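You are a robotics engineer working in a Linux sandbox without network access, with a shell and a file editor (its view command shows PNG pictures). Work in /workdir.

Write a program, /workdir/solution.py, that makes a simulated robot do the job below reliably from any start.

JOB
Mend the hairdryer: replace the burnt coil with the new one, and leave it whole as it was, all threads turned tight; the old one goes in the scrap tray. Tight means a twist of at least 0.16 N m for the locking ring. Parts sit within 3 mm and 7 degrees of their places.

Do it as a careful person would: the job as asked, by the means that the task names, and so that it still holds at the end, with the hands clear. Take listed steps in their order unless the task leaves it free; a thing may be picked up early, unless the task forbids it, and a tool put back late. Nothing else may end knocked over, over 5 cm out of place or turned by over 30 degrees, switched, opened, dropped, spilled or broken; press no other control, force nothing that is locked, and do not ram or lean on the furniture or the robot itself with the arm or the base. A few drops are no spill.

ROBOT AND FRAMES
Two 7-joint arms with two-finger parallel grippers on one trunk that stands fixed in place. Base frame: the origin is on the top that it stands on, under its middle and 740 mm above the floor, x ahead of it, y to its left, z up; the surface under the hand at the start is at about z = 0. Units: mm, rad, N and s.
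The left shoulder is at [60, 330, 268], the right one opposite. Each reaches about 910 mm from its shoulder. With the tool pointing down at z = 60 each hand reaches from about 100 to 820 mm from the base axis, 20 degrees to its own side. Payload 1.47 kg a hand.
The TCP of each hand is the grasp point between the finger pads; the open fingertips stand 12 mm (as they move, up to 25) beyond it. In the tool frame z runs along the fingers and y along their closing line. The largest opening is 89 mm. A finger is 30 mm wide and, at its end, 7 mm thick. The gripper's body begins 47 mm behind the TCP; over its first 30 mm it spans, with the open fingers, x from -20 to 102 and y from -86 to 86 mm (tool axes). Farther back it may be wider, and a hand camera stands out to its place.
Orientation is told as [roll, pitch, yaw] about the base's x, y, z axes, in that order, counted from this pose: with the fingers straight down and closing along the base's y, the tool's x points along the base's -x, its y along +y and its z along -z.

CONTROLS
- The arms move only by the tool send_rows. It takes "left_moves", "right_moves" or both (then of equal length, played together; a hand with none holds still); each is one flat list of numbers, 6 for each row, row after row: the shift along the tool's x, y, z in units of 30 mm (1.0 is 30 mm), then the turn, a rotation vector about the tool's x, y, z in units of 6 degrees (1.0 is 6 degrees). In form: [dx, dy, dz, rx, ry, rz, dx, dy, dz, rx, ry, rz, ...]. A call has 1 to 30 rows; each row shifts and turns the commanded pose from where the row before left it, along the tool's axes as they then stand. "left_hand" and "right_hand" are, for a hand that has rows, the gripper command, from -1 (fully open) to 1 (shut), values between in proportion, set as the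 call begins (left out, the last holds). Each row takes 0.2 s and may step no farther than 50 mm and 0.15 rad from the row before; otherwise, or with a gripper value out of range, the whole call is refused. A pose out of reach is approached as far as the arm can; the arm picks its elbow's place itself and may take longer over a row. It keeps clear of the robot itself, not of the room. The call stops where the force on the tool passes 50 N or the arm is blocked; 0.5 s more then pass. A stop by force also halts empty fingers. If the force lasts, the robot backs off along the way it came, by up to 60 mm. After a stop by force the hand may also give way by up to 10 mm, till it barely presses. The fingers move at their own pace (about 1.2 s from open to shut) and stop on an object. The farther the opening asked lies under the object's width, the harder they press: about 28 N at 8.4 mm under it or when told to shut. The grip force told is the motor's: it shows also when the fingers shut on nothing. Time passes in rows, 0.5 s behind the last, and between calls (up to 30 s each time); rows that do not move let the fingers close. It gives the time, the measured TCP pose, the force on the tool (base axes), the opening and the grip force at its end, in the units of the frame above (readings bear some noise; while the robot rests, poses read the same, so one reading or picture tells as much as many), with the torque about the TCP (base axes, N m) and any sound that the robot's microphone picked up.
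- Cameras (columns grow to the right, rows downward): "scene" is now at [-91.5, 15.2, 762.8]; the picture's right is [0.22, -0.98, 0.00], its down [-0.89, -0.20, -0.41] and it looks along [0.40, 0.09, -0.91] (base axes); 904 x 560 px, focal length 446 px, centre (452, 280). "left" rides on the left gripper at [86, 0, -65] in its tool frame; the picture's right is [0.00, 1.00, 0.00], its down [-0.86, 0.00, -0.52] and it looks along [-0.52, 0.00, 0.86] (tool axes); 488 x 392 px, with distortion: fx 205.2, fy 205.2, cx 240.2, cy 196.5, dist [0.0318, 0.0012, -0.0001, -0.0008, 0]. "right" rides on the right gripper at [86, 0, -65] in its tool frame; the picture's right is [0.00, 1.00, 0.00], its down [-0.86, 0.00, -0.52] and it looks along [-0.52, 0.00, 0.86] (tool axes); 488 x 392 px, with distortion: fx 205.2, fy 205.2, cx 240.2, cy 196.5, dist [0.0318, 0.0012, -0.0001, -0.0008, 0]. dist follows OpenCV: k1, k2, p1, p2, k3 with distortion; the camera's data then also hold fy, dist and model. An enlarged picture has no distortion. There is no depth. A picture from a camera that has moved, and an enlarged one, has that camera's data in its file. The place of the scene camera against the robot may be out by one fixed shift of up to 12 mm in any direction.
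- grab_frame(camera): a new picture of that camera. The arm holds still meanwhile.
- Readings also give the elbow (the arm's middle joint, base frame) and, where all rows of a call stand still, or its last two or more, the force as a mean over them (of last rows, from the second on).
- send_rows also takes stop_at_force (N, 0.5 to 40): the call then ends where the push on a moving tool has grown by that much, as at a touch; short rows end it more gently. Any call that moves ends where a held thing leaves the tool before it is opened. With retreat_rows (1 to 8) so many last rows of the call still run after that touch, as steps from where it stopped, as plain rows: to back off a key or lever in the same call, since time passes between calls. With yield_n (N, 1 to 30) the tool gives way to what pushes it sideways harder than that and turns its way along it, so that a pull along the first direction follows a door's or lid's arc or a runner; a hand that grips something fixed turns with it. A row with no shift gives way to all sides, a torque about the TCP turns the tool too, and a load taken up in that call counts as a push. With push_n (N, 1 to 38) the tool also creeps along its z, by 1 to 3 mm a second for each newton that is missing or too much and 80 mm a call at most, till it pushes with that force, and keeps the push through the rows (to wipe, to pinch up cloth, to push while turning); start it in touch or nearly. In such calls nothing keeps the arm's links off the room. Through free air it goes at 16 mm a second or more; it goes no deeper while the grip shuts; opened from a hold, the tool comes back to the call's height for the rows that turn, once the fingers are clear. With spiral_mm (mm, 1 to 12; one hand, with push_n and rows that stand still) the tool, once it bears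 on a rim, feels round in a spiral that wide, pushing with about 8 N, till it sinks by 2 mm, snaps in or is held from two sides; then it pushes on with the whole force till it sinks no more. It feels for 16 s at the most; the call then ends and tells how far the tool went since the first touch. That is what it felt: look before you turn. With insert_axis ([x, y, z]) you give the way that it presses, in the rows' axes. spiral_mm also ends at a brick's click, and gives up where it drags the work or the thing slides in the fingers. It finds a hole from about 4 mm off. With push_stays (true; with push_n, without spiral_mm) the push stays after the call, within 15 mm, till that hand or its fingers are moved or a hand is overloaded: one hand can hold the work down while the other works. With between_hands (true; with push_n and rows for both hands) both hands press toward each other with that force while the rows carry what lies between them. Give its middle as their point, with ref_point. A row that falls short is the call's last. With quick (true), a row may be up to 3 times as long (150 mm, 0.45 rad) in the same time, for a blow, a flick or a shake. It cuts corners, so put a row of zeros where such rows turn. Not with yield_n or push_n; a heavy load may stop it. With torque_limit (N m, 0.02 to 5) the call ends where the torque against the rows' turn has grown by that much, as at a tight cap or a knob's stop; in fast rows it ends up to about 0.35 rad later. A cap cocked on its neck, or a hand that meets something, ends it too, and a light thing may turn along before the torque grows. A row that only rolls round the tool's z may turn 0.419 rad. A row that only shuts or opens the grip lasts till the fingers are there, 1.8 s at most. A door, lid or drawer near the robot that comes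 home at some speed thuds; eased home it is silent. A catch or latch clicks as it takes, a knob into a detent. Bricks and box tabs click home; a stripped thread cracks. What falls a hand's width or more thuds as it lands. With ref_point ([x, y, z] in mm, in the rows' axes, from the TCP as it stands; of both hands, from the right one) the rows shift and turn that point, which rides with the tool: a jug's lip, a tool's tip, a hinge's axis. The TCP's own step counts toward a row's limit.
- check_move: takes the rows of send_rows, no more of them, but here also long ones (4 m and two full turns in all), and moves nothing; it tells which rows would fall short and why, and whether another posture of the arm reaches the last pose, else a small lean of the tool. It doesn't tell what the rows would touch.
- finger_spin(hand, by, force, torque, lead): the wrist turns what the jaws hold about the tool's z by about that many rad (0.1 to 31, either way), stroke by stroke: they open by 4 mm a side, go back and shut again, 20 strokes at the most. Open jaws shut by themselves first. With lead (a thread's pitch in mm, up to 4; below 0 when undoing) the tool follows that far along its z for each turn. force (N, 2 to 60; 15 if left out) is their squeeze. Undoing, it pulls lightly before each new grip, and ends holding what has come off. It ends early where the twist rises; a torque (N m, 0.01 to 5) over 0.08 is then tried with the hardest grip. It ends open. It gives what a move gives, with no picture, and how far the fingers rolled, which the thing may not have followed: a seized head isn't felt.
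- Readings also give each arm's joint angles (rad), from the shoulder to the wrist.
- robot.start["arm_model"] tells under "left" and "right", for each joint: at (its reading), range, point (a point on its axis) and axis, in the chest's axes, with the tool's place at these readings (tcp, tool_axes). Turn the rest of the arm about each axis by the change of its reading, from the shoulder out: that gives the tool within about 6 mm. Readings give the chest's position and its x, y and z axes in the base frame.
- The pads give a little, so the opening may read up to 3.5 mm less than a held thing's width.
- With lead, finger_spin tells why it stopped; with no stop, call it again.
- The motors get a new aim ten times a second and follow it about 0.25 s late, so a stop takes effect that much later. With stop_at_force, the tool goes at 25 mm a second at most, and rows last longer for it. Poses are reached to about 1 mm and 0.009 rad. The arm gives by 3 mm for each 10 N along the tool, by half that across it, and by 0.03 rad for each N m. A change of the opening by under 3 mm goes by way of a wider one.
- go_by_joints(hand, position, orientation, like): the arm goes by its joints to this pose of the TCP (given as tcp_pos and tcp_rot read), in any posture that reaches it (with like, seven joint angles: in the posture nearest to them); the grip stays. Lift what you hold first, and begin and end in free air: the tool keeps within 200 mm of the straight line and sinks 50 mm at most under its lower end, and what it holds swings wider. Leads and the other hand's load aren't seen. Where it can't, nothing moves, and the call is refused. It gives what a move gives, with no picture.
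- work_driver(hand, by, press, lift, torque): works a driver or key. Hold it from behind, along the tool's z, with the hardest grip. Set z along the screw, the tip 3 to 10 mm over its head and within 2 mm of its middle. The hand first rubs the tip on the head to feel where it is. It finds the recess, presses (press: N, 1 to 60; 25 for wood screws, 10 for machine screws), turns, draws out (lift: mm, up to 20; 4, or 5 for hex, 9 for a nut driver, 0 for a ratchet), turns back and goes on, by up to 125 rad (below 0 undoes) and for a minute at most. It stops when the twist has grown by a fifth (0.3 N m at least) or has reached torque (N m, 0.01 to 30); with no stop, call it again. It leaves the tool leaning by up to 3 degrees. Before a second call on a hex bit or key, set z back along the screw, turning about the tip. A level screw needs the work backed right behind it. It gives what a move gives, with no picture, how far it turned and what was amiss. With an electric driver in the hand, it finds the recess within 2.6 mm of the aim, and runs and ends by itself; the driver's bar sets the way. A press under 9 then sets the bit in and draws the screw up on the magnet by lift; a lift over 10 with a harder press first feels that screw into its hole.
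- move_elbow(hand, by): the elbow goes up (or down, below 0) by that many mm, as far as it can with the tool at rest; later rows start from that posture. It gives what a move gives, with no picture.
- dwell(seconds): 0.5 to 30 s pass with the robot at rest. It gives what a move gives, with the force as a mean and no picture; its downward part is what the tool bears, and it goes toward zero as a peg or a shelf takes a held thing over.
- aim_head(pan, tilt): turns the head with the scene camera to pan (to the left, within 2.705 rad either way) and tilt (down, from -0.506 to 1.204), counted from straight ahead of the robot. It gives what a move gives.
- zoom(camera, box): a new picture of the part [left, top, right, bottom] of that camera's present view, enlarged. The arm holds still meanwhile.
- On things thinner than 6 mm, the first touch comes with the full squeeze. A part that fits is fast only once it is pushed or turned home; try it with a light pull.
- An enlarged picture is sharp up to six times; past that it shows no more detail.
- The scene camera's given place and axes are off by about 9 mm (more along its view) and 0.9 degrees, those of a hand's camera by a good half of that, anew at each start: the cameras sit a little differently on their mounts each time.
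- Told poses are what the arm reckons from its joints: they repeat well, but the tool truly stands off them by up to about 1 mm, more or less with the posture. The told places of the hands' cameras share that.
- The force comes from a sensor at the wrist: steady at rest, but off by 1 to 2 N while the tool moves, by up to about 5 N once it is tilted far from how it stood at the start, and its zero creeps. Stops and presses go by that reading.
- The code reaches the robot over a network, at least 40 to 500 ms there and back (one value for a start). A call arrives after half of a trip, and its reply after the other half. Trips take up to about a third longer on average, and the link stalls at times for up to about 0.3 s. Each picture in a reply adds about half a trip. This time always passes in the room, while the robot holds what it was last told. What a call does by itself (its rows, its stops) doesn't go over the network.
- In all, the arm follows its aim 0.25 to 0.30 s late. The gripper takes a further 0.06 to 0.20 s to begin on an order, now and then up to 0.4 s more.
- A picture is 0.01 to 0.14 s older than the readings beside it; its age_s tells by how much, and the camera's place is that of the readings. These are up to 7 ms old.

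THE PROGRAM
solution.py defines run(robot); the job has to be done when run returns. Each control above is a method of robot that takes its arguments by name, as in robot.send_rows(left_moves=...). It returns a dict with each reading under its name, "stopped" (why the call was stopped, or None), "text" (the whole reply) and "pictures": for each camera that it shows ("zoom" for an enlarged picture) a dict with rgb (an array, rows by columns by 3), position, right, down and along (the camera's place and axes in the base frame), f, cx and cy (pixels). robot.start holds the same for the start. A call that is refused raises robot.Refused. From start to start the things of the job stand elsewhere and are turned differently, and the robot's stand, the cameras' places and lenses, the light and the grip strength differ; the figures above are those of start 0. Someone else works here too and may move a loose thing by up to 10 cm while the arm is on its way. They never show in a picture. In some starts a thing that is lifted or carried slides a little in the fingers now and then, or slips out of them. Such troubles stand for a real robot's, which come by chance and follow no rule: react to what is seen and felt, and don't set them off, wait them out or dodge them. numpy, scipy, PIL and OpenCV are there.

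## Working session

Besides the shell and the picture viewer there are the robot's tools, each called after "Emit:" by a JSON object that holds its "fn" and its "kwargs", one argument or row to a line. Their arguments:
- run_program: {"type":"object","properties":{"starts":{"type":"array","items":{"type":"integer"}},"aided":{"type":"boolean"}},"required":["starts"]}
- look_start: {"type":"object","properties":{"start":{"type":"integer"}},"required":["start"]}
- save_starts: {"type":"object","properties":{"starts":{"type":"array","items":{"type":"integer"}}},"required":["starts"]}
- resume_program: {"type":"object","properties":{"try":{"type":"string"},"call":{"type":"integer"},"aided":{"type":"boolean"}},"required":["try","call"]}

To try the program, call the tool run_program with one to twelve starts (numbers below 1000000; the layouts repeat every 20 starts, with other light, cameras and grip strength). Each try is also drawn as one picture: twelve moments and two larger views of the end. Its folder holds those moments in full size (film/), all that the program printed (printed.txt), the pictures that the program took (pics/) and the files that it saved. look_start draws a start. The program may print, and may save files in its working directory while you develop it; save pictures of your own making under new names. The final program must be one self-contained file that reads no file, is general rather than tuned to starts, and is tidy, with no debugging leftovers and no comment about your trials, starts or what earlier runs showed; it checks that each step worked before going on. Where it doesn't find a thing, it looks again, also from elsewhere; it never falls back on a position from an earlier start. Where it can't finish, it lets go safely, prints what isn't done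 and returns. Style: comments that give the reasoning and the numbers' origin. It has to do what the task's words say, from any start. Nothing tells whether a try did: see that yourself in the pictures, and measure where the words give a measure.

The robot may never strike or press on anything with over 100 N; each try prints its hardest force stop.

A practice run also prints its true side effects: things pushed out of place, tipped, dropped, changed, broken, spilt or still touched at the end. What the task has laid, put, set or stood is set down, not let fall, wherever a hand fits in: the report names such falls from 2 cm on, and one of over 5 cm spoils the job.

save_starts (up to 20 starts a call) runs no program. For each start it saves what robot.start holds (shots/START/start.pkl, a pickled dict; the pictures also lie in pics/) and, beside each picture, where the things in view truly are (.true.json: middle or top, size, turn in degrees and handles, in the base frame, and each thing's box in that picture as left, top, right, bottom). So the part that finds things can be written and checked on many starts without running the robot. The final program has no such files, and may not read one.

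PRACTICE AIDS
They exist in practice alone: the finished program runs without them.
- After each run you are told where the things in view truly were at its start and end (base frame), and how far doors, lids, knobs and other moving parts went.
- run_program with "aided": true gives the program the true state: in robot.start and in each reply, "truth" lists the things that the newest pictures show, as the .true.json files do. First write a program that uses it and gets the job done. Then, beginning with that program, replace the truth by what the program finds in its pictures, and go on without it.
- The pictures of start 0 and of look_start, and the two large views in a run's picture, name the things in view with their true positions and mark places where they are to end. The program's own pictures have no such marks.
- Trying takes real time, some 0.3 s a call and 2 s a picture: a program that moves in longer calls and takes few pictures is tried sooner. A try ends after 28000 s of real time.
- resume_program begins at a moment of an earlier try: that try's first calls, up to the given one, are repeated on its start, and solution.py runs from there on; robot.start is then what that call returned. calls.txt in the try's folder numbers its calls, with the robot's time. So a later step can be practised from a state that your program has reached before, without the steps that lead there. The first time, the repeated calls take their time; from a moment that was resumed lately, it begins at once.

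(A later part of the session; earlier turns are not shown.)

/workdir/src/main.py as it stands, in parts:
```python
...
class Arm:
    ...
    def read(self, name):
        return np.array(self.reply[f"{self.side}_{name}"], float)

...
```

```bash
cd /workdir && sed -n 330,720p src/main.py
```

```text
def rectangle(xy):
    """Middle, length, width and direction of the smallest rectangle round these points."""
    middle, (a, b), angle = cv2.minAreaRect(xy.astype(np.float32))
    return (np.array(middle), a, b, angle) if a > b else (np.array(middle), b, a, angle + 90)


# ---------------------------------------------------------------------------------------- moving
# A pose is [x, y, z, yaw, lean]. The jaws always close level. With a lean the fingers point toward
# the yaw, which takes the camera down. The yaw is not wrapped: it keeps count of the wrist's turn.

SHOULDER = np.array([60.0, 330.0])  # of the left arm
STRAIGHT_DOWN = np.diag([-1.0, 1.0, -1.0])
FULL_GAP = 89.0
OUT_OF_REACH, LOST = "out of reach", "left the tool"  # the robot's own words


def tool_axes(pose):
    return rotation([0, 0, np.radians(pose[3])]) @ STRAIGHT_DOWN @ rotation([0, -np.radians(pose[4]), 0])


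def drawn_back(pose, length):
    """The pose that far back along the fingers."""
    return np.r_[pose[:3] - length * tool_axes(pose)[:, 2], pose[3:]]


def at_height(pose, z):
    return np.r_[pose[:2], z, pose[3:]]


def straight(start, end, step=40.0, turn_step=7.5):
    """Poses from start to end, one for each row (the robot allows 50 mm and 8.6 degrees)."""
    change = end - start
    count = int(np.ceil(max(np.linalg.norm(change[:3]) / step, np.hypot(*change[3:]) / turn_step, 1e-6)))
    return [start + change * k / count for k in range(1, count + 1)]


def round_shoulder(start, end, pace):
    """Like straight, but on an arc round the shoulder, so that the hand never comes too near it."""
    polar = [np.r_[apart(p, SHOULDER), bearing(p[:2] - SHOULDER), p[2:]] for p in (start, end)]
    change = polar[1] - polar[0]
    length = np.linalg.norm([change[0], np.radians(change[1]) * max(polar[0][0], polar[1][0]), change[2]])
    count = int(np.ceil(max(length / 36, np.hypot(*change[3:]) / 7.5, 1e-6) / pace))
    steps = [polar[0] + change * k / count for k in range(1, count + 1)]
    return [np.r_[SHOULDER + p[0] * heading(p[1]), p[2:]] for p in steps]


class Arm:
    """Turns poses into the robot's relative rows."""

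    def __init__(self, robot, side):
        self.robot, self.side = robot, side
        self.reply = robot.start
        self.gap_asked = FULL_GAP
        joints = self.read("joint angles")
        self.pose = np.r_[0, 0, 0, 180 + np.degrees(joints[6] - joints[0] - joints[2]), 0]
        self.take_stock()

    def read(self, name):
        return np.array(self.reply[f"{self.side}_{name}"], float)

    @property
    def position(self):
        return self.read("tcp_pos")

    @property
    def axes(self):
        return Rotation.from_euler("xyz", self.read("tcp_rot")).as_matrix() @ STRAIGHT_DOWN

    @property
    def gap(self):
        return float(self.read("finger_gap"))

    @property
    def is_gripping(self):
        return self.gap > self.gap_asked + 3

    def take_stock(self):
        """Go on from the measured pose, as the robot does after a stop."""
        self.aim = self.position, self.axes
        _, across, along = self.axes.T
        yaw = self.pose[3] + wrap(bearing(across) - 90 - self.pose[3])
        self.pose = np.r_[self.position, yaw, bearing([-along[2], along[:2] @ heading(yaw)])]

    def rows(self, poses):
        """The rows through these poses, and the aim that they leave. The robot drops the tiniest
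        steps, so they are dropped here too and made up for in later rows."""
        position, axes = self.aim
        numbers = []
        for pose in poses:
            turn = Rotation.from_matrix(axes.T @ tool_axes(pose)).as_rotvec(degrees=True)
            row = np.r_[(pose[:3] - position) @ axes / 30, turn / 6].round(3)
            row[np.abs(row) < 0.003] = 0
            position, axes = position + axes @ row[:3] * 30, axes @ rotation(np.radians(row[3:] * 6))
            numbers += row.tolist()
        return {f"{self.side}_moves": numbers}, (position, axes)

    def can_follow(self, poses):
        thinned = poses[::-((len(poses) + 29) // 30)][::-1]  # a check takes 30 rows, but also long ones
        return "every row is in reach" in self.robot.check_move(**self.rows(thinned)[0])["text"]

    def follow(self, poses, loaded=False, **options):
        """Go through the poses. Returns why the robot stopped short, or None."""
        for first in range(0, len(poses), 30):
            part = poses[first:first + 30]
            moves, aim = self.rows(part)
            self.reply = self.robot.send_rows(**moves, **options)
            if self.reply["stopped"] or OUT_OF_REACH in self.reply["text"]:
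                self.take_stock()
                return self.reply["stopped"] or OUT_OF_REACH
            self.aim, self.pose = aim, part[-1]
            if not loaded:
                # The robot's own aim is never told. Each reading lies within 1 mm of it, so drawing
                # ours part of the way toward the readings keeps the two from drifting apart.
                turn = Rotation.from_matrix(aim[1].T @ self.axes).as_rotvec()
                self.aim = aim[0] + 0.4 * (self.position - aim[0]), aim[1] @ rotation(0.4 * turn)
        return None

    def move(self, pose, step=40.0, **options):
        return self.follow(straight(self.pose, pose, step), **options)

    def set_gap(self, gap):
        self.gap_asked = gap
        self.reply = self.robot.send_rows(**{f"{self.side}_moves": [0.0] * 6,
                                             f"{self.side}_hand": 1 - 2 * gap / FULL_GAP})

    def feel_for_hole(self, force, width):
        self.reply = self.robot.send_rows(**{f"{self.side}_moves": [0.0] * 12}, push_n=force, spiral_mm=width)
        self.take_stock()


# ---------------------------------------------------------------------------------------- keeping clear

CLEARANCE = 12  # covers the head camera's error about where things stand
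Box = namedtuple("Box", "middle axes half rounding")


def block(xy, direction, length, width, height):
    return Box(np.r_[xy[:2], height / 2], rotation([0, 0, np.radians(direction)]),
               np.array([length, width, height]) / 2, 0)


def post(xy, radius, height):
    """An upright round thing. Its rounded top is raised so that it covers the real edge."""
    core = max(height - radius / 2, 0)
    return Box(np.r_[xy[:2], core / 2], np.eye(3), np.array([0, 0, core / 2]), radius)


def hand_balls(gap):
    """Balls [x, y, z, radius] in the tool frame that cover fingers, knuckles, camera, body and wrist."""
    side = gap / 2
    jaw = [(0, side + 3, 10, 15), (0, side + 8, -15, 17), (0, side + 22, -45, 20), (0, side + 15, -75, 25)]
    return np.array(jaw + [(x, -y, z, r) for x, y, z, r in jaw]
                    + [(86, 0, -70, 28), (55, 0, -110, 35), (0, 0, -95, 48), (0, 0, -150, 55),
                       (0, 0, -200, 60), (0, 0, -250, 80), (-70, 0, -270, 75)], float)


def distance(points, boxes):
    """How far each point is from the nearest box."""
    least = np.full(points.shape[:-1], np.inf)
    for box in boxes:
        outside = np.maximum(np.abs((points - box.middle) @ box.axes) - box.half, 0)
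        least = np.minimum(least, np.linalg.norm(outside, axis=-1) - box.rounding)
    return least


def room(poses, balls, boxes):
    """The least distance between the balls, carried through these poses, and the boxes."""
    centres = np.array([pose[:3] + balls[:, :3] @ tool_axes(pose).T for pose in poses])
    return (distance(centres, boxes) - balls[:, 3]).min()


# ---------------------------------------------------------------------------------------- the bench

# The parts' own measures. face: the look of its top, and top: that face's height over the foot. side: its
# look when toppled. width: where it is gripped. radius: the largest. hold: the TCP's height over the foot,
# as deep as the dryer and the palm allow. depth: how far below the TCP it may reach if it slides in the
# fingers. seat: the foot's height in the dryer. snag: the least that it stands higher there when it has
# caught on a rim. period: of its symmetry.
Part = namedtuple("Part", "name face top side width radius hold depth seat snag period")
SHELL = Part("rear shell", GRILLE, 78, SHELL_SIDE, 50, 31, 65, 103, 75, 28, 360)  # the loose ring hangs on it
OLD_COIL = Part("burnt coil", BURNT_STAR, 54, BURNT_SIDE, 33, 21, 57, 78, 45, 21, 60)
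NEW_COIL = OLD_COIL._replace(name="new coil", face=STAR, side=COIL_SIDE)
SHIELD = Part("heat shield", MOUTH, 55, SHIELD_SIDE, 41, 21, 53, 75, 49, 22, 360)
MOTOR = Part("motor", DISC, 30, MOTOR_SIDE, 24, 21, 34, 54, 100, 2.5, 360)
FAN = Part("fan", HUB, 15, FAN_SIDE, 38, 19, 25, 45, 130, 10, 360)
# These three only rest on one another. They travel as one stack, the jaws on shield and motor at once,
# but a slip can part them.
STACK = SHIELD._replace(name="motor stack", face=HUB, top=96, side=None)
FANLESS = SHIELD._replace(name="shield with the motor", face=DISC, top=81, side=None)
BLOWER = MOTOR._replace(name="motor with the fan", face=HUB, top=45, side=BLOWER_SIDE, width=41, hold=25)
GROUPS = {STACK: (SHIELD, MOTOR, FAN), FANLESS: (SHIELD, MOTOR), BLOWER: (MOTOR, FAN)}
PALM_ON_STACK = 50.5  # the TCP's height over the stack's foot when the palm rests on the motor's shaft
LYING_AXIS, LYING_HOLD = 19.5, 30  # heights of a toppled part's middle, and of the TCP that grips it

# How a part is held: the width between the jaws, and the TCP's height and lean for setting it down.
Hold = namedtuple("Hold", "width height lean")

RIM = 75  # height of the front shell's rim
TRAY_LENGTH, TRAY_WIDTH, TRAY_FLOOR, TRAY_RIM = 130, 110, 4, 30
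WORK_AREA = np.array([300.0, 180.0, 0.0]), 480  # middle and reach of the table before the robot
RIGHT_REST = np.array([270.0, -250.0, 480.0, -20.0, 0.0])  # high up, before its own shoulder
LOOKOUT = np.array([370.0, 400.0, 350.0, 225.0, 0.0])  # here the left arm hides least from the head
SECOND_LOOKOUT = np.array([420.0, 120.0, 390.0, 150.0, 0.0])  # and from here it hides other places
OPEN_MIDDLE = np.array([220.0, 50.0])  # by way of this place the hand gets round the head's mast
CRAMPED = 200  # with the wrist nearer to the shoulder than this, the elbow is folded nearly to its end
STRETCHED = 680  # and beyond this it is straight
WRIST = 250  # how far it lies behind the TCP
LEANS = (0, 14, 21, 30, 45)  # a leaning hand reaches nearer to the shoulder
HEAD_TILT = 1.145
FAR, NEAR, CLOSE = 140, 90, 46  # the TCP's heights over a part for a first look, a second and a last
HIGH = 280  # and over the table for a wide view
CARRY = 42  # parts are carried this high: over the tray's rim, yet with no long way to fall


class Bench:
    """Knows what stands where, and takes the left hand about without touching any of it."""

    def __init__(self, robot):
        self.robot = robot
        self.arm = Arm(robot, "left")
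        self.arm_at_start = self.arm.position, self.arm.axes
        self.mounts = {"scene": np.zeros(6), "left": np.zeros(6)}
        self.head_view = self.table = None  # the head camera's latest picture, and the plan drawn from it
        self.axis = None  # xy of the dryer
        self.handle = None  # the direction of its handle
        self.backdrop, self.bystanders = [], []  # boxes
        self.tray = None  # middle, length, width, direction
        self.feet = {}  # where each part stands
        self.facing = {}  # which way its pattern lay when it was last seen
        self.toppled = set()
        self.held = self.hold = None  # the part in the hand, and how it is held
        self.failed_grips = []

    # ------------------------------------------------------------------ pictures

    def picture(self, camera):
        return View(self.robot.grab_frame(camera=camera)["pictures"][camera], self.mounts[camera])

    def zoom(self, camera, point, reach):
        """An enlarged picture that shows `reach` mm round the point."""
        whole = self.head_view if camera == "scene" else self.hand_view()
        half = np.clip(reach * whole.focal[1] / whole.local(point)[2], whole.size[1] / 12, whole.size[1] / 2)
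        half = half * whole.size / whole.size[1]
        middle = np.clip(whole.pixel(point), half, whole.size - half)
        box = np.r_[middle - half, middle + half].round().astype(int).tolist()
        return View(self.robot.zoom(camera=camera, box=box)["pictures"]["zoom"], self.mounts[camera])

    def hand_view(self):
        """The hand camera as it stands now, without taking a picture."""
        picture = dict(self.robot.start["pictures"]["left"])
        position, axes = self.arm_at_start
        turn = self.arm.axes @ axes.T
        picture["position"] = self.arm.position + turn @ (picture["position"] - position)
        picture.update({key: turn @ picture[key] for key in ("right", "down", "along")})
        return View(picture, self.mounts["left"])

    def head_looks(self):
        """Take fresh pictures of the table for as long as the caller asks, each from elsewhere."""
        for lookout, pan in ((LOOKOUT, 0.22), (SECOND_LOOKOUT, 0.65), (LOOKOUT, -0.25)):
            self.travel(lookout)
            self.robot.aim_head(pan=pan, tilt=HEAD_TILT)
            self.head_view = self.picture("scene")
            self.table = Plan(self.head_view, *WORK_AREA)
            yield self.head_view

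    # ------------------------------------------------------------------ finding things

    def survey(self):
        right = Arm(self.robot, "right")
        right.pose[3] = wrap(right.pose[3])
        for arm, pose in ((right, RIGHT_REST), (self.arm, LOOKOUT)):
            stop = arm.move(at_height(arm.pose, max(arm.pose[2], LOOKOUT[2]))) or arm.move(pose)
            if stop:
                raise Trouble(f"the {arm.side} arm cannot get out of the head camera's way: {stop}")
        if not any(self.find_dryer() and self.calibrate() for _ in self.head_looks()):
            raise Trouble("the dryer is not in sight")
        self.look_round()
        if self.tray is None:
            self.find_tray(self.axis)
        if NEW_COIL not in self.feet:
            self.find([NEW_COIL], [np.r_[self.axis + 150 * heading(self.handle + 180), 0]])

    def find_dryer(self):
        """The fixture's plate is the only thing bluer than the table, but for its print on the leaflet."""
        plates = self.table.blobs((self.table.warm < -0.05) & (self.table.light < -0.3), 1500, join=24)
        for plate in plates[:4]:
            middle, _, _, direction = rectangle(plate)
            near = np.r_[middle, SHELL.seat + SHELL.top]
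            hit = match_by_size(self.zoom("scene", near, 150), GRILLE, near, 130, 25)
            if hit.score > SURE:
                self.axis = self.head_view.at_height(hit.point, near[2])[:2]
                self.handle = direction + 180 * (heading(direction) @ (middle - self.axis) < 0)
                return True
        return False

    def calibrate(self):
        """Find the hand camera's mount and the dryer's axis together, from the grille at its known
        height: seen from opposite sides the mount's error changes sign, and its size gives the range."""
        top = np.r_[self.axis, SHELL.seat + SHELL.top]
        outward = bearing(self.axis - SHOULDER)
        sightings = []
        for height, yaw, reach in ((FAR, 80, 45), (CLOSE, 80, 20), (CLOSE, 260, 25)):
            self.travel(np.r_[top[:2], top[2] + height, outward + yaw, 0])
            view = self.zoom("left", top, reach + 30)
            hit = match_by_size(view, GRILLE, top, reach, 20)
            if hit.score < SURE:
                return False
            sightings.append((view.picture, view.local(hit.point)))
            top = np.r_[hit.point[:2], top[2]]

        def misfit(guess):
            errors = [guess[:3] / 5, guess[3:6] / 0.01]  # the mount is told to be off by about this much
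            for picture, seen in sightings:
                due = View(picture, guess[:6]).local(np.r_[guess[6:], top[2]])
                errors += [(seen[:2] * due[2] / seen[2] - due[:2]) / 0.3, [(seen[2] / due[2] - 1) / 0.01]]
            return np.concatenate(errors)

        fit = least_squares(misfit, np.r_[np.zeros(6), top[:2]])
        if fit.cost > 25:  # about ten times what these errors should add up to
            return False
        # The head camera saw the same grille: its miss there holds for the rest of the table too.
        self.mounts["scene"][:3] = np.r_[fit.x[6:] - self.axis, 0] @ self.head_view.axes
        self.mounts["left"], self.axis = fit.x[:6], fit.x[6:]
        self.feet.update({part: np.r_[self.axis, part.seat] for part in (SHELL, STACK, OLD_COIL)})
        return True

    def look_round(self):
        """Note with the head camera what stands round the closed dryer; someone may have moved it."""
        view = next(self.head_looks())
        facing = [angle + round(self.handle) + 90 for angle in LEAFLET.angles]  # it stands along the fixture
        edge = match(view, LEAFLET._replace(angles=facing), np.r_[self.axis, 0], 350)
        if edge.score > SURE:
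            # Its front rises by 265 over a depth of 97; the box is the slab behind that face.
            axes = rotation([0, 0, np.radians(edge.angle)]) @ rotation([0, np.radians(20), 0])
            card = Box(edge.point + axes @ [40, 0, 141], axes, np.array([40, 215, 141]), 0)
            # A wall runs along behind it, so its back edge, twice that deep, is as far as the hand may go.
            wall = block(edge.point[:2] + (194 + 500) * heading(self.handle + 90), self.handle, 2000, 1000, 1000)
            self.backdrop = [card, wall]
        self.tray = tray_in(view, *WORK_AREA) or self.tray
        self.bystanders = []
        for middle in small_warm_things(view):
            near = np.r_[middle, NEW_COIL.top]
            hit = match(self.zoom("scene", near, 60), STAR, near, 30)
            if hit.score > SURE:
                self.feet[NEW_COIL] = np.r_[hit.point[:2], 0]
            else:
                self.bystanders.append(post(middle, 25, 45))

    def find_tray(self, near):
        """Look at the tray from above, till it is found right under the hand."""
        def places():
            yield near
            for view in self.head_looks():
                tray = tray_in(view, *WORK_AREA)
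                if tray:
                    yield tray[0]
            yield from round_about(near, 200)

        for place in places():
            for _ in range(4):
                tray = self.hover(place, 220) and tray_in(self.picture("left"), place, 220)
                if not tray:
                    break
                self.tray = tray
                if apart(tray[0], place) < 30:
                    return
                place = tray[0]
        raise Trouble("the scrap tray is not in sight")

    def in_tray(self, foot):
        middle, length, width, direction = self.tray
        along, across = (abs((foot[:2] - middle) @ heading(direction + turn)) for turn in (0, 90))
        return along < length / 2 - 15 and across < width / 2 - 15

    def look_for(self, part, foot, reach):
        """Look with the hand camera for the part's top, and note where it stands."""
        top = foot + [0, 0, part.top]
        view = self.zoom("left", top, reach + 25)
        hit = match(view, part.face, top, reach)
        if hit.score < part.face.sure or part in (OLD_COIL, NEW_COIL) and coil_at(view, hit.point) is not part:
            return False
        self.feet[part], self.facing[part] = np.r_[hit.point[:2], foot[2]], hit.angle
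        self.toppled.discard(part)
        if part is NEW_COIL:  # the head camera may have taken it for something else
            self.bystanders = [box for box in self.bystanders if apart(box.middle, hit.point) > 25]
        return True

    def look_again(self, part):
        """A like face at another height seems to shift and to shrink as the camera comes nearer."""
        foot = self.feet.pop(part)
        return (self.is_vacant(foot, part, 10) and self.hover(foot, part.top + NEAR)
```

```bash
cd /workdir && sed -n 720,1080p src/main.py
```

```text
        return (self.is_vacant(foot, part, 10) and self.hover(foot, part.top + NEAR)
                and self.look_for(part, foot, 5))

    def look_for_toppled(self, part, near):
        """Follow a part that is on its side till it has stopped rolling, and note how it lies.
        The first look is from high up, where the fingers hide nothing and all is seen at much one slant."""
        middle = np.r_[near[:2], LYING_AXIS]
        if part not in self.toppled:
            self.hover(middle, HIGH)
        for look in range(12):
            hit = match(self.zoom("left", middle, 150), part.side, middle, 125, self.obstacles(part))
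            known = look > 0 or part in self.toppled
            if hit.score < part.side.sure - 0.03 * known:  # the score varies that much from look to look
                return False
            if apart(hit.point, middle) < 1.5:
                foot = np.r_[hit.point[:2], 0]
                # Seen at a slant, an upright part has much the same outline; its top tells them apart.
                if not (self.look_for(part, foot, 60) and self.look_again(part)):
                    self.feet[part], self.facing[part] = foot, hit.angle
                    self.toppled.add(part)
                return True
            middle = hit.point
            self.hover(middle, part.top + FAR)
            self.robot.dwell(seconds=2)
        return False

    def is_vacant(self, xy, part, space):
        """Whether all else that is known keeps that far from this place."""
        return distance(np.r_[xy[:2], 25], self.obstacles(part)) > space

    def scan_for(self, parts):
        """Places where enlarged pictures of the head camera show something like these parts, best first."""
        looks = [(part.face, part.top, ()) for part in parts]
        looks += [(part.side, LYING_AXIS, self.obstacles(part)) for part in parts if part.side]
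        hits = []
        for y, x in product((110, 330, -110, 550), (90, 310, 530)):
            view = self.zoom("scene", np.array([x, y, parts[0].top / 2]), 160)
            for look, height, taken in looks:
                hit = match(view, look, np.array([x, y, height]), 115, taken)
                hits.append((hit.score / look.sure, *hit.point[:2]))
        # A half hidden part scores low, and the hand camera has the last word anyway.
        return [np.array([x, y, 0]) for likeness, x, y in sorted(hits, reverse=True)[:5] if likeness > 0.65]

    def find(self, parts, likely):
        """Find one of these parts and return it. The hand camera looks from above: at the likely places,
        else anywhere on the table."""
        def places():
            yield from likely
            for _ in self.head_looks():
                yield from self.scan_for(parts) + likely[:1]
            yield from (np.r_[xy, 0] for xy in round_about(likely[-1], 160))

        for foot in places():
            inside = foot[2] > TRAY_FLOOR
            height = CLOSE if inside and not self.arm.is_gripping else FAR  # a held piece hides what is close
            for part in [part for part in parts if not inside or part.seat == foot[2]]:
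                if not self.hover(foot, foot[2] + max(part.top for part in parts) + height):
                    break
                due = None if part in self.toppled else self.feet.get(part)
                if self.look_for(part, foot, 8 if inside else 115):
                    if inside or due is not None and apart(due, self.feet[part]) < 12 or self.look_again(part):
                        return part
                if part.side and not inside and self.look_for_toppled(part, foot):
                    return part
        raise Trouble(f"the {parts[-1].name} is not to be seen anywhere")

    def parts_of(self, whole):
        """The parts in which it now is, from the bottom up."""
        return sorted((part for part in self.feet if pieces(part)[0] in pieces(whole)), key=lambda p: p.seat)

    # ------------------------------------------------------------------ getting about

    def in_dryer(self, part):
        return bool(self.feet[part][2] == part.seat)

    def is_seated(self, part):
        """The camera looks at a slant, so a part that sits too high seems to be off the axis too."""
        return self.in_dryer(part) and apart(self.feet[part], self.axis) < 4

    def dryer_height(self, but=None):
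        return max([RIM] + [part.seat + part.top for part in self.feet
                            if part not in (but, self.held) and self.in_dryer(part)])

    def loose_things(self, but=None):
        boxes = [block(foot, self.facing[part], part.top, 2 * part.radius, 2 * part.radius)
                 if part in self.toppled else post(foot, part.radius, foot[2] + part.top)
                 for part, foot in self.feet.items() if part not in (but, self.held) and not self.in_dryer(part)]
        if self.tray:
            middle, length, width, direction = self.tray
            boxes += [block(middle + out / 2 * heading(direction + turn), direction + turn, 4, wall, TRAY_RIM)
                      for turn, out, wall in zip(range(0, 360, 90), (length, width) * 2, (width, length) * 2)]
        return boxes + self.backdrop + self.bystanders

    def obstacles(self, but=None):
        if not self.feet:
            return []
        fixture = block(self.axis + 95 * heading(self.handle), self.handle, 140, 70, 66)
        head_post = block(np.array([5, 0]), 0, 110, 70, 135)
        return self.loose_things(but) + [post(self.axis, 28, self.dryer_height(but)), fixture, head_post]

    def route(self, pose, via, low):
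        """The way there through free air: straight up, across, and down. It runs at one height that
        clears everything, or else low, rising only over what stands in the way."""
        arm, part = self.arm, self.held
        balls = hand_balls(arm.gap)
        if part:
            drop = np.arange(part.depth - part.radius - 10, -1, -15)
            balls = np.vstack([balls, [(0, 0, z, part.radius) for z in drop]])
        stations = [arm.pose] + ([] if via is None else [np.r_[via, (arm.pose + pose)[2:4] / 2, 0]]) + [pose]
        level = [p for start, end in zip(stations, stations[1:])
                 for p in round_shoulder(at_height(start, 0), at_height(end, 0), 0.5 if part else 1)]
        boxes = self.obstacles()
        ends = arm.pose[2], pose[2]
        choices = (max(ends) if not low else part.hold + CARRY if part else min(ends)) + np.arange(0, 250, 10)
        heights = [next((z for z in choices if room([at_height(p, z)], balls, boxes) > CLEARANCE), choices[-1])
                   for p in level]
        heights = maximum_filter1d(heights, 3 if low else 2 * len(level))
        path = [arm.pose]
        for corner in [at_height(arm.pose, max(heights[0], arm.pose[2]))] + list(map(at_height, level, heights)):
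            if np.abs(corner - path[-1]).max() > 1:
                path += straight(path[-1], corner, 25 if part else 40, 8)
        return path[1:] + straight(path[-1], pose, 25)

    def is_holding(self):
        return abs(self.arm.gap - self.hold.width) < 2.5

    def check_hold(self):
        if self.held and not self.is_holding():
            raise Mishap(f"the {self.held.name} slipped from the fingers")

    def go(self, pose, onward=()):
        """Go there if the arm can, and could go on through `onward`. Returns whether it did."""
        for via, low in product((None, OPEN_MIDDLE), (True, False) if self.held else (False, True)):
            path = self.route(pose, via, low)
            if self.arm.can_follow(path + list(onward)):
                stop = self.arm.follow(path)
                self.check_hold()
                if not stop:
                    return True
                if LOST in stop:
                    raise Mishap("a piece fell from the fingers")
                if stop != OUT_OF_REACH:
                    raise Trouble(f"the arm stopped on its way: {stop}")
        return False

    def travel(self, pose):
        """Go to a pose in the open, if need be by rising and turning to the middle of the table first."""
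        halfway = np.r_[OPEN_MIDDLE, 300, 150, 0]
        if not (self.go(pose) or self.go(halfway) and self.go(pose)):
            raise Trouble("the arm finds no way")

    def hover(self, xy, z):
        """Bring the hand, fingers down, over xy. The camera looks toward the yaw, so where the robot's
        body is in the way it can also look from farther back."""
        middle = bearing(xy[:2] - SHOULDER) + 180  # of the wrist's range
        options = [(back + (abs(twist) + abs(middle + twist - self.arm.pose[3])) / 4,
                    np.r_[xy[:2] - back * heading(middle + twist), z, middle + twist, 0])
                   for back in (0, 60, 120) for twist in range(-120, 121, 40)]
        balls, boxes = hand_balls(self.arm.gap), self.obstacles()
        return any(CRAMPED < apart(pose, SHOULDER) < STRETCHED and room([pose], balls, boxes) > CLEARANCE
                   and self.go(pose) for _, pose in sorted(options, key=lambda option: option[0]))

    def merit(self, pose, gap, boxes):
        """How good a grip is. Room round the hand counts most; with too little, the merit is None."""
        balls = hand_balls(gap)
        space = room([pose], balls, boxes)
        twist = abs(pose[3] - bearing(pose[:2] - SHOULDER) - 180)  # of the wrist, from its middle
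        # Balls and boxes stand out from the real things, and the last 30 mm go by feel.
        if twist > 160 or space < -14 or room([drawn_back(pose, 30), drawn_back(pose, 60)], balls, boxes) < 0:
            return None
        cramp = max(CRAMPED - apart(drawn_back(pose, WRIST), SHOULDER), 0)
        failed = sum(np.abs(pose - other).max() < 20 for other in self.failed_grips)
        wound_up = twist > 125  # this leaves the wrist little turn for the way on, so it is a last resort
        return min(space, 25) + 4 * min(space, 0) - 3 * cramp - 50 * failed - 200 * wound_up - twist / 30

    def grips(self, part, foot, holds, best_yaw=None):
        """Poses of the hand, each with its hold, for the part at `foot`; the best first."""
        boxes = self.loose_things(part) if foot[2] == part.seat else self.obstacles(part)
        first = bearing(foot[:2] - SHOULDER) if best_yaw is None else best_yaw
        options = []
        for hold, turn in product(holds, range(-540, 541, 15)):
            pose = np.r_[foot[:2], foot[2] + hold.height, first + turn, hold.lean]
            bonus = -max(hold.lean, 25) * (hold.lean > 0)
            if best_yaw is not None:
                period = 360 if hold.height == LYING_HOLD else part.period
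                bonus -= np.sqrt(min(turn % period, -turn % period)) * 2.5 + abs(turn) / 20
            options.append((self.merit(pose, hold.width + 24, boxes), bonus, pose, hold))
        return best_first(options)

    def side_grips(self, part, foot, facing):
        """The same for a toppled part: across it, or else end to end.

        Held across, it is upright once the hand has leaned over by 95 degrees (the motor: 113). Wrist and
        camera clear the table from -48 to 35. That is enough: a coil or the shield rocks onto its foot
        from up to 36 degrees off, and the squat motor from 45.
        """
        boxes = self.obstacles(part)
        across = next(2 * radius for _, end, radius, _ in part.side.sections if end > 0)
        to_foot = part.side.sections[-1][1]
        righting = {} if part is OLD_COIL else {(0, 35): -48, (0, 25): -48, (180, -48): 35}  # lean afterward
        options = []
        ways = facing + np.array([0, 180] if part in (SHIELD, FAN) else [0])  # both ends are alike
        for footward, turn, lean, shift in product(ways, range(-540, 541, 90), (0, 25, 35, -48), (0, 11, 18)):
            if (turn % 180 == 0) != (shift > 0) or part.side.tilt and not shift:
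                continue
            pose = np.r_[foot[:2] - shift * heading(footward), LYING_HOLD, footward + turn, lean]
            hold, bonus = Hold(across if shift else part.top, LYING_HOLD, lean), -abs(lean) / 2
            if (turn % 360, lean) in righting:
                hold, bonus = Hold(across, max(to_foot + shift, 27), righting[turn % 360, lean]), abs(lean)
            options.append((self.merit(pose, hold.width + 16, boxes), bonus - shift / 10, pose, hold))
        return best_first(options)

    def laying_grips(self, foot, turn):
        """Poses that lay the held part down so that the next grip can stand it up, which is easiest
        with its foot toward the shoulder. `turn` is the hand's yaw against the way to that foot."""
        def can_be_righted(facing):
            return any(hold.height != LYING_HOLD for _, hold in self.side_grips(self.held, foot, facing)[:3])

        grips = self.grips(self.held, foot, [self.hold], bearing(SHOULDER - foot[:2]) + turn)
        return [(pose, hold) for pose, hold in grips[:3] if can_be_righted(pose[3] - turn)]

    def approach(self, grips, before):
        """Go to before(pose) for the first of the grips that can be reached; returns that grip, or None."""
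        for pose, hold in grips:
            beyond = at_height(pose, pose[2] - 6)
            # Near its limits the arm's posture counts, so the last stretch is checked again from there.
            if self.go(before(pose), [beyond]) and self.arm.can_follow(straight(self.arm.pose, beyond, 5)):
                return pose, hold
        return None

    def free_spots(self, part):
        """Bare places on the table with room for the hand round them, the nearest first."""
        for space in (85, 60):  # room for the open jaws turned any way, or at least some way
            for radius, side in product(range(120, 420, 20), sorted(range(-180, 180, 10), key=abs)):
                spot = np.r_[self.axis + radius * heading(self.handle + 180 + side), 0]
                if (CRAMPED + 30 < apart(spot, SHOULDER) < 620 and self.is_vacant(spot, part, space)
                        and self.table.is_bare(spot, 40)):
                    yield spot

    def tray_spots(self):
        """The middle of the tray, and after that a place on its most open side."""
        middle = self.tray[0]
        return [np.r_[middle + shift * heading(bearing(OPEN_MIDDLE - middle)), TRAY_FLOOR] for shift in (0, 25)]


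def pieces(part):
    return GROUPS.get(part, (part,))


def made_of(these):
    """The parts that these pieces can make up. The most telling face comes first: what is known by it
    cannot be taken for a plainer thing afterward."""
    parts = STACK, BLOWER, FAN, FANLESS, MOTOR, SHIELD, OLD_COIL, NEW_COIL, SHELL
    return [part for part in parts if set(pieces(part)) <= set(these)]


def best_first(options):
    possible = [option for option in options if option[0] is not None]
    return [option[2:] for option in sorted(possible, key=lambda option: -option[0] - option[1])]


def coil_at(view, top):
    """Both coils have the same star. Against the picture as a whole, which takes out exposure and tint,
    its middle is about as light in clean mica, and 0.3 as light in soot."""
    middle = view.plan(top, 5, 1)[0][..., 0].mean()
    return NEW_COIL if middle > 0.55 * np.median(view.rgb[..., 0]) else OLD_COIL


def round_about(xy, radius):
    return [xy[:2] + radius * heading(direction) for direction in range(0, 360, 60)]


def tray_in(view, near, reach):
    """The scrap tray is the one large red rectangle."""
    plan = Plan(view, np.r_[near[:2], TRAY_RIM], reach)
    for blob in plan.blobs(plan.red > 0.5, 6000, join=9):
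        tray = rectangle(blob)
        if abs(tray[1] - TRAY_LENGTH) < 25 and abs(tray[2] - TRAY_WIDTH) < 25:
            return tray
    return None


def small_warm_things(view):
    """Middles of copper, gold or orange things of a coil's size that stand on bare table."""
    plan = Plan(view, WORK_AREA[0] + [0, 0, NEW_COIL.top / 2], WORK_AREA[1])
    for blob in plan.blobs(plan.warm > 0.45, 400, join=9):
        radius = np.linalg.norm(plan.points[..., :2] - blob.mean(axis=0), axis=-1)
        around = plan.warm[(radius > 40) & (radius < 55)]
        if len(blob) * plan.STEP ** 2 < 5000 and (around < 0.1).mean() > 0.3:
            yield blob.mean(axis=0)


# ---------------------------------------------------------------------------------------- the ring

class Ring:
    """Turns the locking ring stroke by stroke.

    It lies too deep under the shell's top to be gripped from above. Leaning by 52 degrees, the palm
    just clears the shell and the camera the table, and the whole hand swings round the dryer's axis.
    """
    WIDTH, LEAN, GRIP_HEIGHT = 62, 52, 75
    THREAD, PITCH = 3 * 360, 3.0  # three turns from tight to free
    TIGHT = 0.4  # well over the 0.16 that is asked: the wrist's reading is only good to about 0.1

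    def __init__(self, bench):
        self.bench, self.arm = bench, bench.arm
        self.undone = 0  # degrees from tight
        self.low = self.high = None  # the sides, seen from the axis, between which the hand swings

    @property
    def side(self):
        return self.arm.pose[3] - 180

    def pose(self, side, undone):
        rise = np.clip(undone, 0, self.THREAD) / 360 * self.PITCH * 0.9  # lags a little: never pulls
        grip = np.r_[self.bench.axis, self.GRIP_HEIGHT + rise, side + 180, self.LEAN]
        return drawn_back(grip, 9)  # the pads' middle is 9 ahead of the TCP

    def arc(self, start, end, holding=False, step=7.0):
        sides = np.linspace(start, end, max(int(np.ceil(abs(end - start) / step)), 1) + 1)[1:]
        return [self.pose(side, self.undone + holding * (side - start)) for side in sides]

    def over_dryer(self, side):
        return np.r_[self.bench.axis, SHELL.seat + SHELL.top + CLOSE, side + 180, 0]

    def take_stance(self):
        """Choose the arc for the strokes and put the open jaws round the ring."""
        bench, arm = self.bench, self.arm
        runs = [[]]
        # Within 65 degrees of the side opposite the handle the fingers keep off handle and switch.
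        for side in wrap(bench.handle + 180) + np.arange(-65, 66, 5):
            pose = self.pose(side, 0)
            if room([pose, drawn_back(pose, 60)], hand_balls(self.WIDTH + 14), bench.loose_things()) > CLEARANCE:
                runs[-1].append(side)
            else:
                runs.append([])
        sides = max(runs, key=len)
        arm.set_gap(self.WIDTH + 14)
        for high in sides[:5:-2]:
            self.low, self.high = max(sides[0], high - 90), high
            middle = (self.low + high) / 2
            grip = self.pose(middle, self.undone)
            # The elbow may settle otherwise in the real strokes, so the check goes 8 degrees farther.
            strokes = self.arc(middle, high + 8, step=15) + self.arc(high + 8, self.low, step=15)
            if arm.can_follow([drawn_back(grip, 130), grip] + strokes):
                bench.travel(self.over_dryer(middle))
                if (arm.move(drawn_back(grip, 130)) or arm.move(drawn_back(grip, 40))
                        or arm.move(grip, step=5, stop_at_force=10)):
                    raise Trouble("something is in the way to the ring")
                return
        raise Trouble("there is no room to turn the ring")

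    def swing(self, end, holding=False, step=7.0, **options):
        """Swing to that side. Where the arm's reach ends first, the arc is cut short for good."""
        start = self.side
        stop = self.arm.follow(self.arc(start, end, holding, step), loaded=holding, **options)
        self.undone += holding * (self.side - start)
        if stop != OUT_OF_REACH:
            return stop
        self.low, self.high = (self.low, self.side - 8) if end > start else (self.side + 8, self.high)
        if self.high - self.low < 20:
```

```bash
cd /workdir && sed -n 1080,1431p src/main.py
```

```text
        if self.high - self.low < 20:
            raise Trouble("the arm cannot swing round the ring")
        return None

    def open_and_swing(self, side):
        if self.arm.gap_asked < self.WIDTH:
            self.arm.set_gap(self.WIDTH + 12)
        if self.swing(side):
            raise Trouble("the open hand meets something beside the ring")

    def close(self, squeeze=6):
        """6 mm under the width gives about 17 N: the fingers slip before they could harm the thread."""
        self.arm.set_gap(self.WIDTH - squeeze)
        if abs(self.arm.gap - self.WIDTH + 1.5) > 2.5:
            raise Trouble("the jaws do not get hold of the ring")

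    def leave(self):
        arm = self.arm
        self.open_and_swing((self.low + self.high) / 2)
        clear = self.over_dryer(self.side) + [0, 0, 20, 0, 0]
        if arm.move(drawn_back(arm.pose, 130), step=25) or arm.move(clear):
            raise Trouble("the hand cannot get away from the ring")

    def turn_out(self):
        """Undo it by the thread's length, and 25 degrees more for the give of the pads; past the thread's
        end it only idles. Should it still hold when the shell is lifted, it gets half a turn more."""
        goal = max(self.THREAD + 25, self.undone + 180)
        while self.undone < goal - 1:
            self.open_and_swing(self.low)
            self.close()
            stop = self.swing(min(self.high, self.side + goal - self.undone), holding=True)
            if stop:
                raise Trouble(f"the ring does not turn: {stop}")
        self.undone = self.THREAD

    def twist(self):
        """The torque on the hand about the dryer's axis."""
        (x, y), force = (self.arm.position[:2] - self.bench.axis) / 1000, self.arm.read("wrist_force")
        return self.arm.read("ft_torque")[2] + x * force[1] - y * force[0]

    def twist_home(self):
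        """Creep on by single degrees and read the twist at rest; returns it once the ring is tight.
        A stop by torque comes late and jerks the hand back, so it cannot serve as the last word."""
        self.open_and_swing((self.low + self.high) / 2 + 15)
        zero = self.twist()
        self.close(7)
        for _ in range(30):
            self.swing(self.side - 1, holding=True)
            if self.twist() - zero > self.TIGHT:
                return self.twist() - zero
        return None

    def turn_in(self):
        while self.undone > -360:
            self.open_and_swing(self.high)
            self.close()
            step = 7.0 if self.undone > self.high - self.low + 60 else 3.0  # slowly toward the end
            twist = self.swing(self.low, True, step, torque_limit=0.3) and self.twist_home()
            if twist:
                return twist
        return None

    def undo(self):
        self.take_stance()
        self.turn_out()
        self.leave()

    def do_up(self):
        self.take_stance()
        for _ in range(2):
            twist = self.turn_in()
            if twist and self.undone < 120:  # 1 mm of travel; if it is fast any earlier, the thread has crossed
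                self.leave()
                return twist
            if twist:
                self.turn_out()
        raise Trouble("the ring does not run home on its thread")


# ---------------------------------------------------------------------------------------- the job

class Job:
    def __init__(self, robot):
        self.bench = Bench(robot)
        self.arm = self.bench.arm
        self.ring = Ring(self.bench)
        self.turned = defaultdict(float)  # each part's turn against its way in the dryer
        self.old_facing = 0  # how the burnt coil's plates stood
        self.taken_yaw = None  # the hand's yaw when it took the held part

    def steps(self):
        return [("look over the bench", self.bench.survey),
                ("undo the locking ring and take off the rear shell", partial(self.persist, self.open_up, SHELL)),
                ("take out fan, motor and heat shield", partial(self.persist, self.set_aside, STACK)),
                ("put the burnt coil in the scrap tray", partial(self.persist, self.scrap, OLD_COIL)),
                ("fit the new coil", partial(self.persist, self.fit, NEW_COIL)),
                ("put back heat shield, motor and fan", partial(self.persist, self.fit, STACK)),
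                ("put on the rear shell", partial(self.persist, self.fit, SHELL)),
                ("tighten the locking ring", self.close_up)]

    def open_up(self, shell):
        """The ring comes first each time: if the shell has fallen back, it may have caught the thread again."""
        if self.bench.is_seated(shell):
            self.ring.undo()
            self.bench.look_round()
        return self.set_aside(shell)

    def close_up(self):
        bench = self.bench
        bench.look_round()
        twist = self.ring.do_up()
        if not (bench.look_for(SHELL, bench.feet[SHELL], 20) and bench.is_seated(SHELL)):
            raise Trouble("the rear shell does not sit right under the ring")
        print(f"The locking ring took a twist of {twist:.2f} N m.")
        bench.travel(LOOKOUT)

    def persist(self, work, whole):
        """Work on, each time from where things were last seen, till nothing is left to do."""
        task = work
        for _ in range(24):
            try:
                if task(whole):
                    return
                task = work
            except Mishap as mishap:
                print(f"Once more: {mishap}.")
                task = self.recover
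        raise Trouble(f"the {whole.name} cannot be brought to its place")

    def set_aside(self, whole):
        bench = self.bench
        for part in reversed(bench.parts_of(whole)):
            if bench.in_dryer(part):
                self.carry(bench.find([part], [bench.feet[part]]), bench.free_spots(part))
                return False
        return True

    def fit(self, whole):
        bench = self.bench
        base = bench.axis
        for part in bench.parts_of(whole):
            if not bench.is_seated(part):
                self.carry(bench.find([part], [bench.feet[part]]), [np.r_[base, part.seat]])
                return False
            base = bench.feet[part][:2]  # each has some play, and the next has to meet it where it is
        return True

    def scrap(self, coil):
        """The tray may be moved at any time, so only a fresh look at both counts as success."""
        bench = self.bench
        bench.find_tray(bench.tray[0])
        bench.find([coil], [bench.feet[coil]])
        if bench.in_tray(bench.feet[coil]):
            return True
        self.carry(coil, bench.tray_spots())
        return False

    def carry(self, part, places):
        """Take the part from where it was just seen to one of the places, and see that it stands there.
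        A slanting grip only serves to get it into the open, where it can be taken from above."""
        bench = self.bench
        upright = part not in bench.toppled
        self.take(part, *(self.line_up(part) if upright else self.line_up_toppled(part)))
        direct = bench.hold.lean == 0 and (upright or part is OLD_COIL)
        foot = self.put(places if direct else bench.free_spots(part))
        if direct and upright and not bench.look_for(part, foot, 20):
            raise Mishap(f"the {part.name} does not stand as it was put")

    def line_up(self, part):
        """Bring the open hand before the part and look once more; returns the pose and hold to take it."""
        bench, foot = self.bench, self.bench.feet[part]
        self.arm.set_gap(part.width + 24)
        grip = bench.approach(bench.grips(part, foot, [Hold(part.width, part.hold, lean) for lean in LEANS]),
                              lambda pose: drawn_back(pose, part.top - part.hold + CLOSE))
        if grip is None:
            raise Trouble(f"the {part.name} is out of reach")
        if not bench.look_for(part, foot, 20):
            raise Mishap(f"the {part.name} is no longer where it was")
        return np.r_[bench.feet[part][:2], grip[0][2:]], grip[1]

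    def line_up_toppled(self, part):
        bench = self.bench
        grips = bench.side_grips(part, bench.feet[part], bench.facing[part])
        grip = bench.approach(grips, partial(drawn_back, length=70))
        if grip is None:
            raise Trouble(f"the {part.name} lies where the hand cannot take it")
        bench.failed_grips.append(grip[0])  # should it be found lying just so again, this grip has not helped
        self.arm.set_gap(grip[1].width + 16)
        return grip

    def take(self, part, grip, hold):
        bench, arm = self.bench, self.arm
        opening, before = arm.gap_asked, drawn_back(grip, np.linalg.norm(arm.pose[:3] - grip[:3]) - 8)
        blocked = arm.move(before) or arm.move(grip, step=5, stop_at_force=5)
        if not blocked:
            arm.set_gap(hold.width - 11)  # the full squeeze
        if blocked or abs(arm.gap - hold.width) > 2.5:
            arm.set_gap(opening)
            arm.move(before, step=15)
            bench.failed_grips.append(grip)
            raise Mishap(f"the jaws did not get hold of the {part.name}")
        inside = bench.in_dryer(part)
        if part is OLD_COIL and inside:
            self.old_facing = bench.facing[part]
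        if part is NEW_COIL:
            self.turned[part] = bench.facing[part] - self.old_facing
        bench.held, bench.hold, self.taken_yaw = part, hold, grip[3]
        clear = at_height(grip, inside * bench.dryer_height() + part.depth)
        if grip[4] and not arm.can_follow(straight(grip, clear, 5)):
            clear = before  # close to the robot's body, only the way that the hand came is open
        stop = arm.move(clear, step=5, stop_at_force=12)
        bench.check_hold()
        if stop:
            self.lower_and_open()
            raise Mishap(f"the {part.name} caught on its way up")

    def put(self, places, last_try=False):
        """Set the held part down at the first of these places that can be reached; returns that place."""
        bench, arm = self.bench, self.arm
        part, hold = bench.held, bench.hold
        for foot in places:
            inside = foot[2] == part.seat
            over = (bench.dryer_height() if inside else foot[2]) + part.depth + 3
            if part is not OLD_COIL and hold.height == LYING_HOLD:
                grips = bench.laying_grips(foot, self.taken_yaw - bench.facing[part])
            else:  # into the dryer turned as it was, and elsewhere with no needless turning
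                grips = bench.grips(part, foot, [hold], self.taken_yaw - inside * self.turned[part])
            grip = bench.approach(grips, partial(at_height, z=over))
            if grip is not None:
                break
        else:
            raise Trouble(f"there is no place in reach for the {part.name}")
        pose = grip[0]
        if not self.lower(part, pose, inside) and not last_try:
            if not inside:
                bench.bystanders.append(post(foot, 25, 60))
            self.put(bench.free_spots(part), last_try=not inside)  # stopped twice, it just hangs low in the jaws
            raise Mishap(f"the {part.name} met something on its way down")
        if part in (STACK, FANLESS) and not self.has_shield(foot):
            raise Mishap("the heat shield has slid out from under the motor")
        arm.set_gap(hold.width + 24)
        bench.held, bench.feet[part] = None, foot
        self.turned[part] += pose[3] - self.taken_yaw
        arm.move(np.r_[foot[:2], foot[2] + part.top + CLOSE, pose[3], 0], step=15)
        return foot

    def lower(self, part, pose, inside):
        """Go down till the part bears on something; returns whether that is where it should."""
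        arm = self.arm
        for feels_left in range(3 * inside, -1, -1):
            arm.move(at_height(arm.pose, pose[2] - 4), step=3, stop_at_force=4)
            self.bench.check_hold()
            # It may have slid in the fingers. On the table, whatever could be in the way is 30 high or more.
            if arm.position[2] < pose[2] + (part.snag if inside else max(part.snag, 26)):
                return True
            if feels_left:
                arm.feel_for_hole(6, 4)
        return False

    def has_shield(self, foot):
        """The shield stops the hand over the table, and in the dryer it hides the coil's copper."""
        if foot[2] != STACK.seat:
            return self.arm.position[2] > foot[2] + STACK.hold - 2.5
        side = np.r_[foot[:2] - STACK.radius * heading(self.arm.pose[3]), RIM + 14]  # toward the camera
        return np.percentile(redness(self.bench.picture("left").plan(side, 4, 0.5)[0]), 75) < 0.2

    def lower_and_open(self):
        """Set down what the jaws hold on whatever is under it, and draw the hand off."""
        arm = self.arm
        arm.move(at_height(arm.pose, 25), step=3, stop_at_force=4)  # there the fingertips reach the table
        arm.set_gap(min(arm.gap + 24, FULL_GAP))
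        self.bench.held = None
        arm.move(drawn_back(arm.pose, 70), step=15)

    def recover(self, whole):
        """After a mishap, find every piece again and empty the hand."""
        bench, arm = self.bench, self.arm
        likely = [np.r_[arm.pose[:2], 0]]
        likely += [foot for foot in map(bench.feet.pop, bench.parts_of(whole)) if foot[2] <= TRAY_FLOOR]
        seat = [np.r_[bench.axis, whole.seat]]
        caught = self.caught()
        missing = set(pieces(whole)) - set(pieces(caught))
        try:
            while missing:
                missing -= set(pieces(bench.find(made_of(missing), seat + likely)))
                seat = []
        finally:
            if caught and arm.is_gripping:
                any(bench.hover(spot, caught.top + NEAR) for spot in bench.free_spots(caught))
                bench.feet[caught] = np.r_[arm.pose[:2], 0]
                self.lower_and_open()
        for part in {STACK, FANLESS} & set(bench.parts_of(whole)):
            self.square_up(part)

    def caught(self):
        """The upper piece of the stack that has stayed in the jaws, if any. All else is let down."""
        bench, arm = self.bench, self.arm
        part, bench.held = bench.held, None
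        if part and arm.is_gripping:
            if part in GROUPS:
                only_fan = FAN in pieces(part) and arm.gap < FAN.width + 1
                return FAN if only_fan else made_of(pieces(part)[1:])[0]
            self.lower_and_open()
        return None

    def square_up(self, part):
        """After a fall the motor may sit cocked in the shield's mouth. With the palm on its shaft, closing
        the jaws from one side after another works it home; the palm then sinks 3 mm lower."""
        bench, arm = self.bench, self.arm
        foot = np.r_[bench.axis, part.seat] if bench.in_dryer(part) else bench.feet[part]
        for twist in (135, 225, 165, 255, 105, 195) * 2:
            arm.set_gap(part.width + 24)
            grips = bench.grips(part, foot, [Hold(part.width, PALM_ON_STACK, 0)],
                                bearing(foot[:2] - SHOULDER) + twist)
            grip = bench.approach(grips, partial(at_height, z=foot[2] + part.top + CLOSE))
            if grip is None:
                return
            arm.move(drawn_back(grip[0], -4), step=3, stop_at_force=5)
            if not 1.5 < arm.position[2] - grip[0][2] < 12:
                return
            arm.set_gap(part.width - 8)
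        arm.set_gap(part.width + 24)

    def let_go(self):
        """Leave nothing in the hand and the hand clear, however far the job has come."""
        bench, arm = self.bench, self.arm
        if bench.held:
            try:
                self.put(bench.free_spots(bench.held))
            except Trouble:
                if bench.held:
                    self.lower_and_open()
        arm.set_gap(min(arm.gap + 14, FULL_GAP))
        if arm.pose[2] < 200:
            arm.move(drawn_back(arm.pose, 130), step=10, stop_at_force=15)


def run(robot):
    job = Job(robot)
    steps = job.steps()
    try:
        while steps:
            steps[0][1]()
            steps.pop(0)
        print("The hairdryer is mended, and the burnt coil is in the scrap tray.")
    except (Trouble, robot.Refused) as trouble:
        print(f"Stopped: {trouble}.")
        print("Not done: " + "; ".join(name for name, _ in steps) + ".")
        try:
            job.let_go()
        except (Trouble, robot.Refused) as further:
            print(f"The hand could not be drawn clear: {further}.")
```

```bash
cd /workdir && python3 - <<'E'
p='src/main.py'
s=open(p).read()
a='"""The ring comes first each time: if the shell has fallen back, it may have caught the thread again."""'
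b='"""The ring comes first each time: while the shell is on the dryer, the thread may be holding it."""'
assert s.count(a)==1
open(p,'w').write(s.replace(a,b))
E
cp src/main.py solution.py && cp src/main.py dev/main_final1.py && python3 -m py_compile solution.py && awk '{ if (length($0)>m) m=length($0) } END {print "max line", m}' solution.py && grep -nE "truth|open\(|np\.load|imwrite|pickle|start ?[0-9]|TODO|debug" solution.py; python3 -m pyflakes solution.py 2>/dev/null; md5sum solution.py
```

```text
max line 114
1293:            self.lower_and_open()
1346:    def lower_and_open(self):
1370:                self.lower_and_open()
1382:            self.lower_and_open()
1411:                    self.lower_and_open()
5fee5fc2e587407ef316ba7505911f7d  solution.py
```

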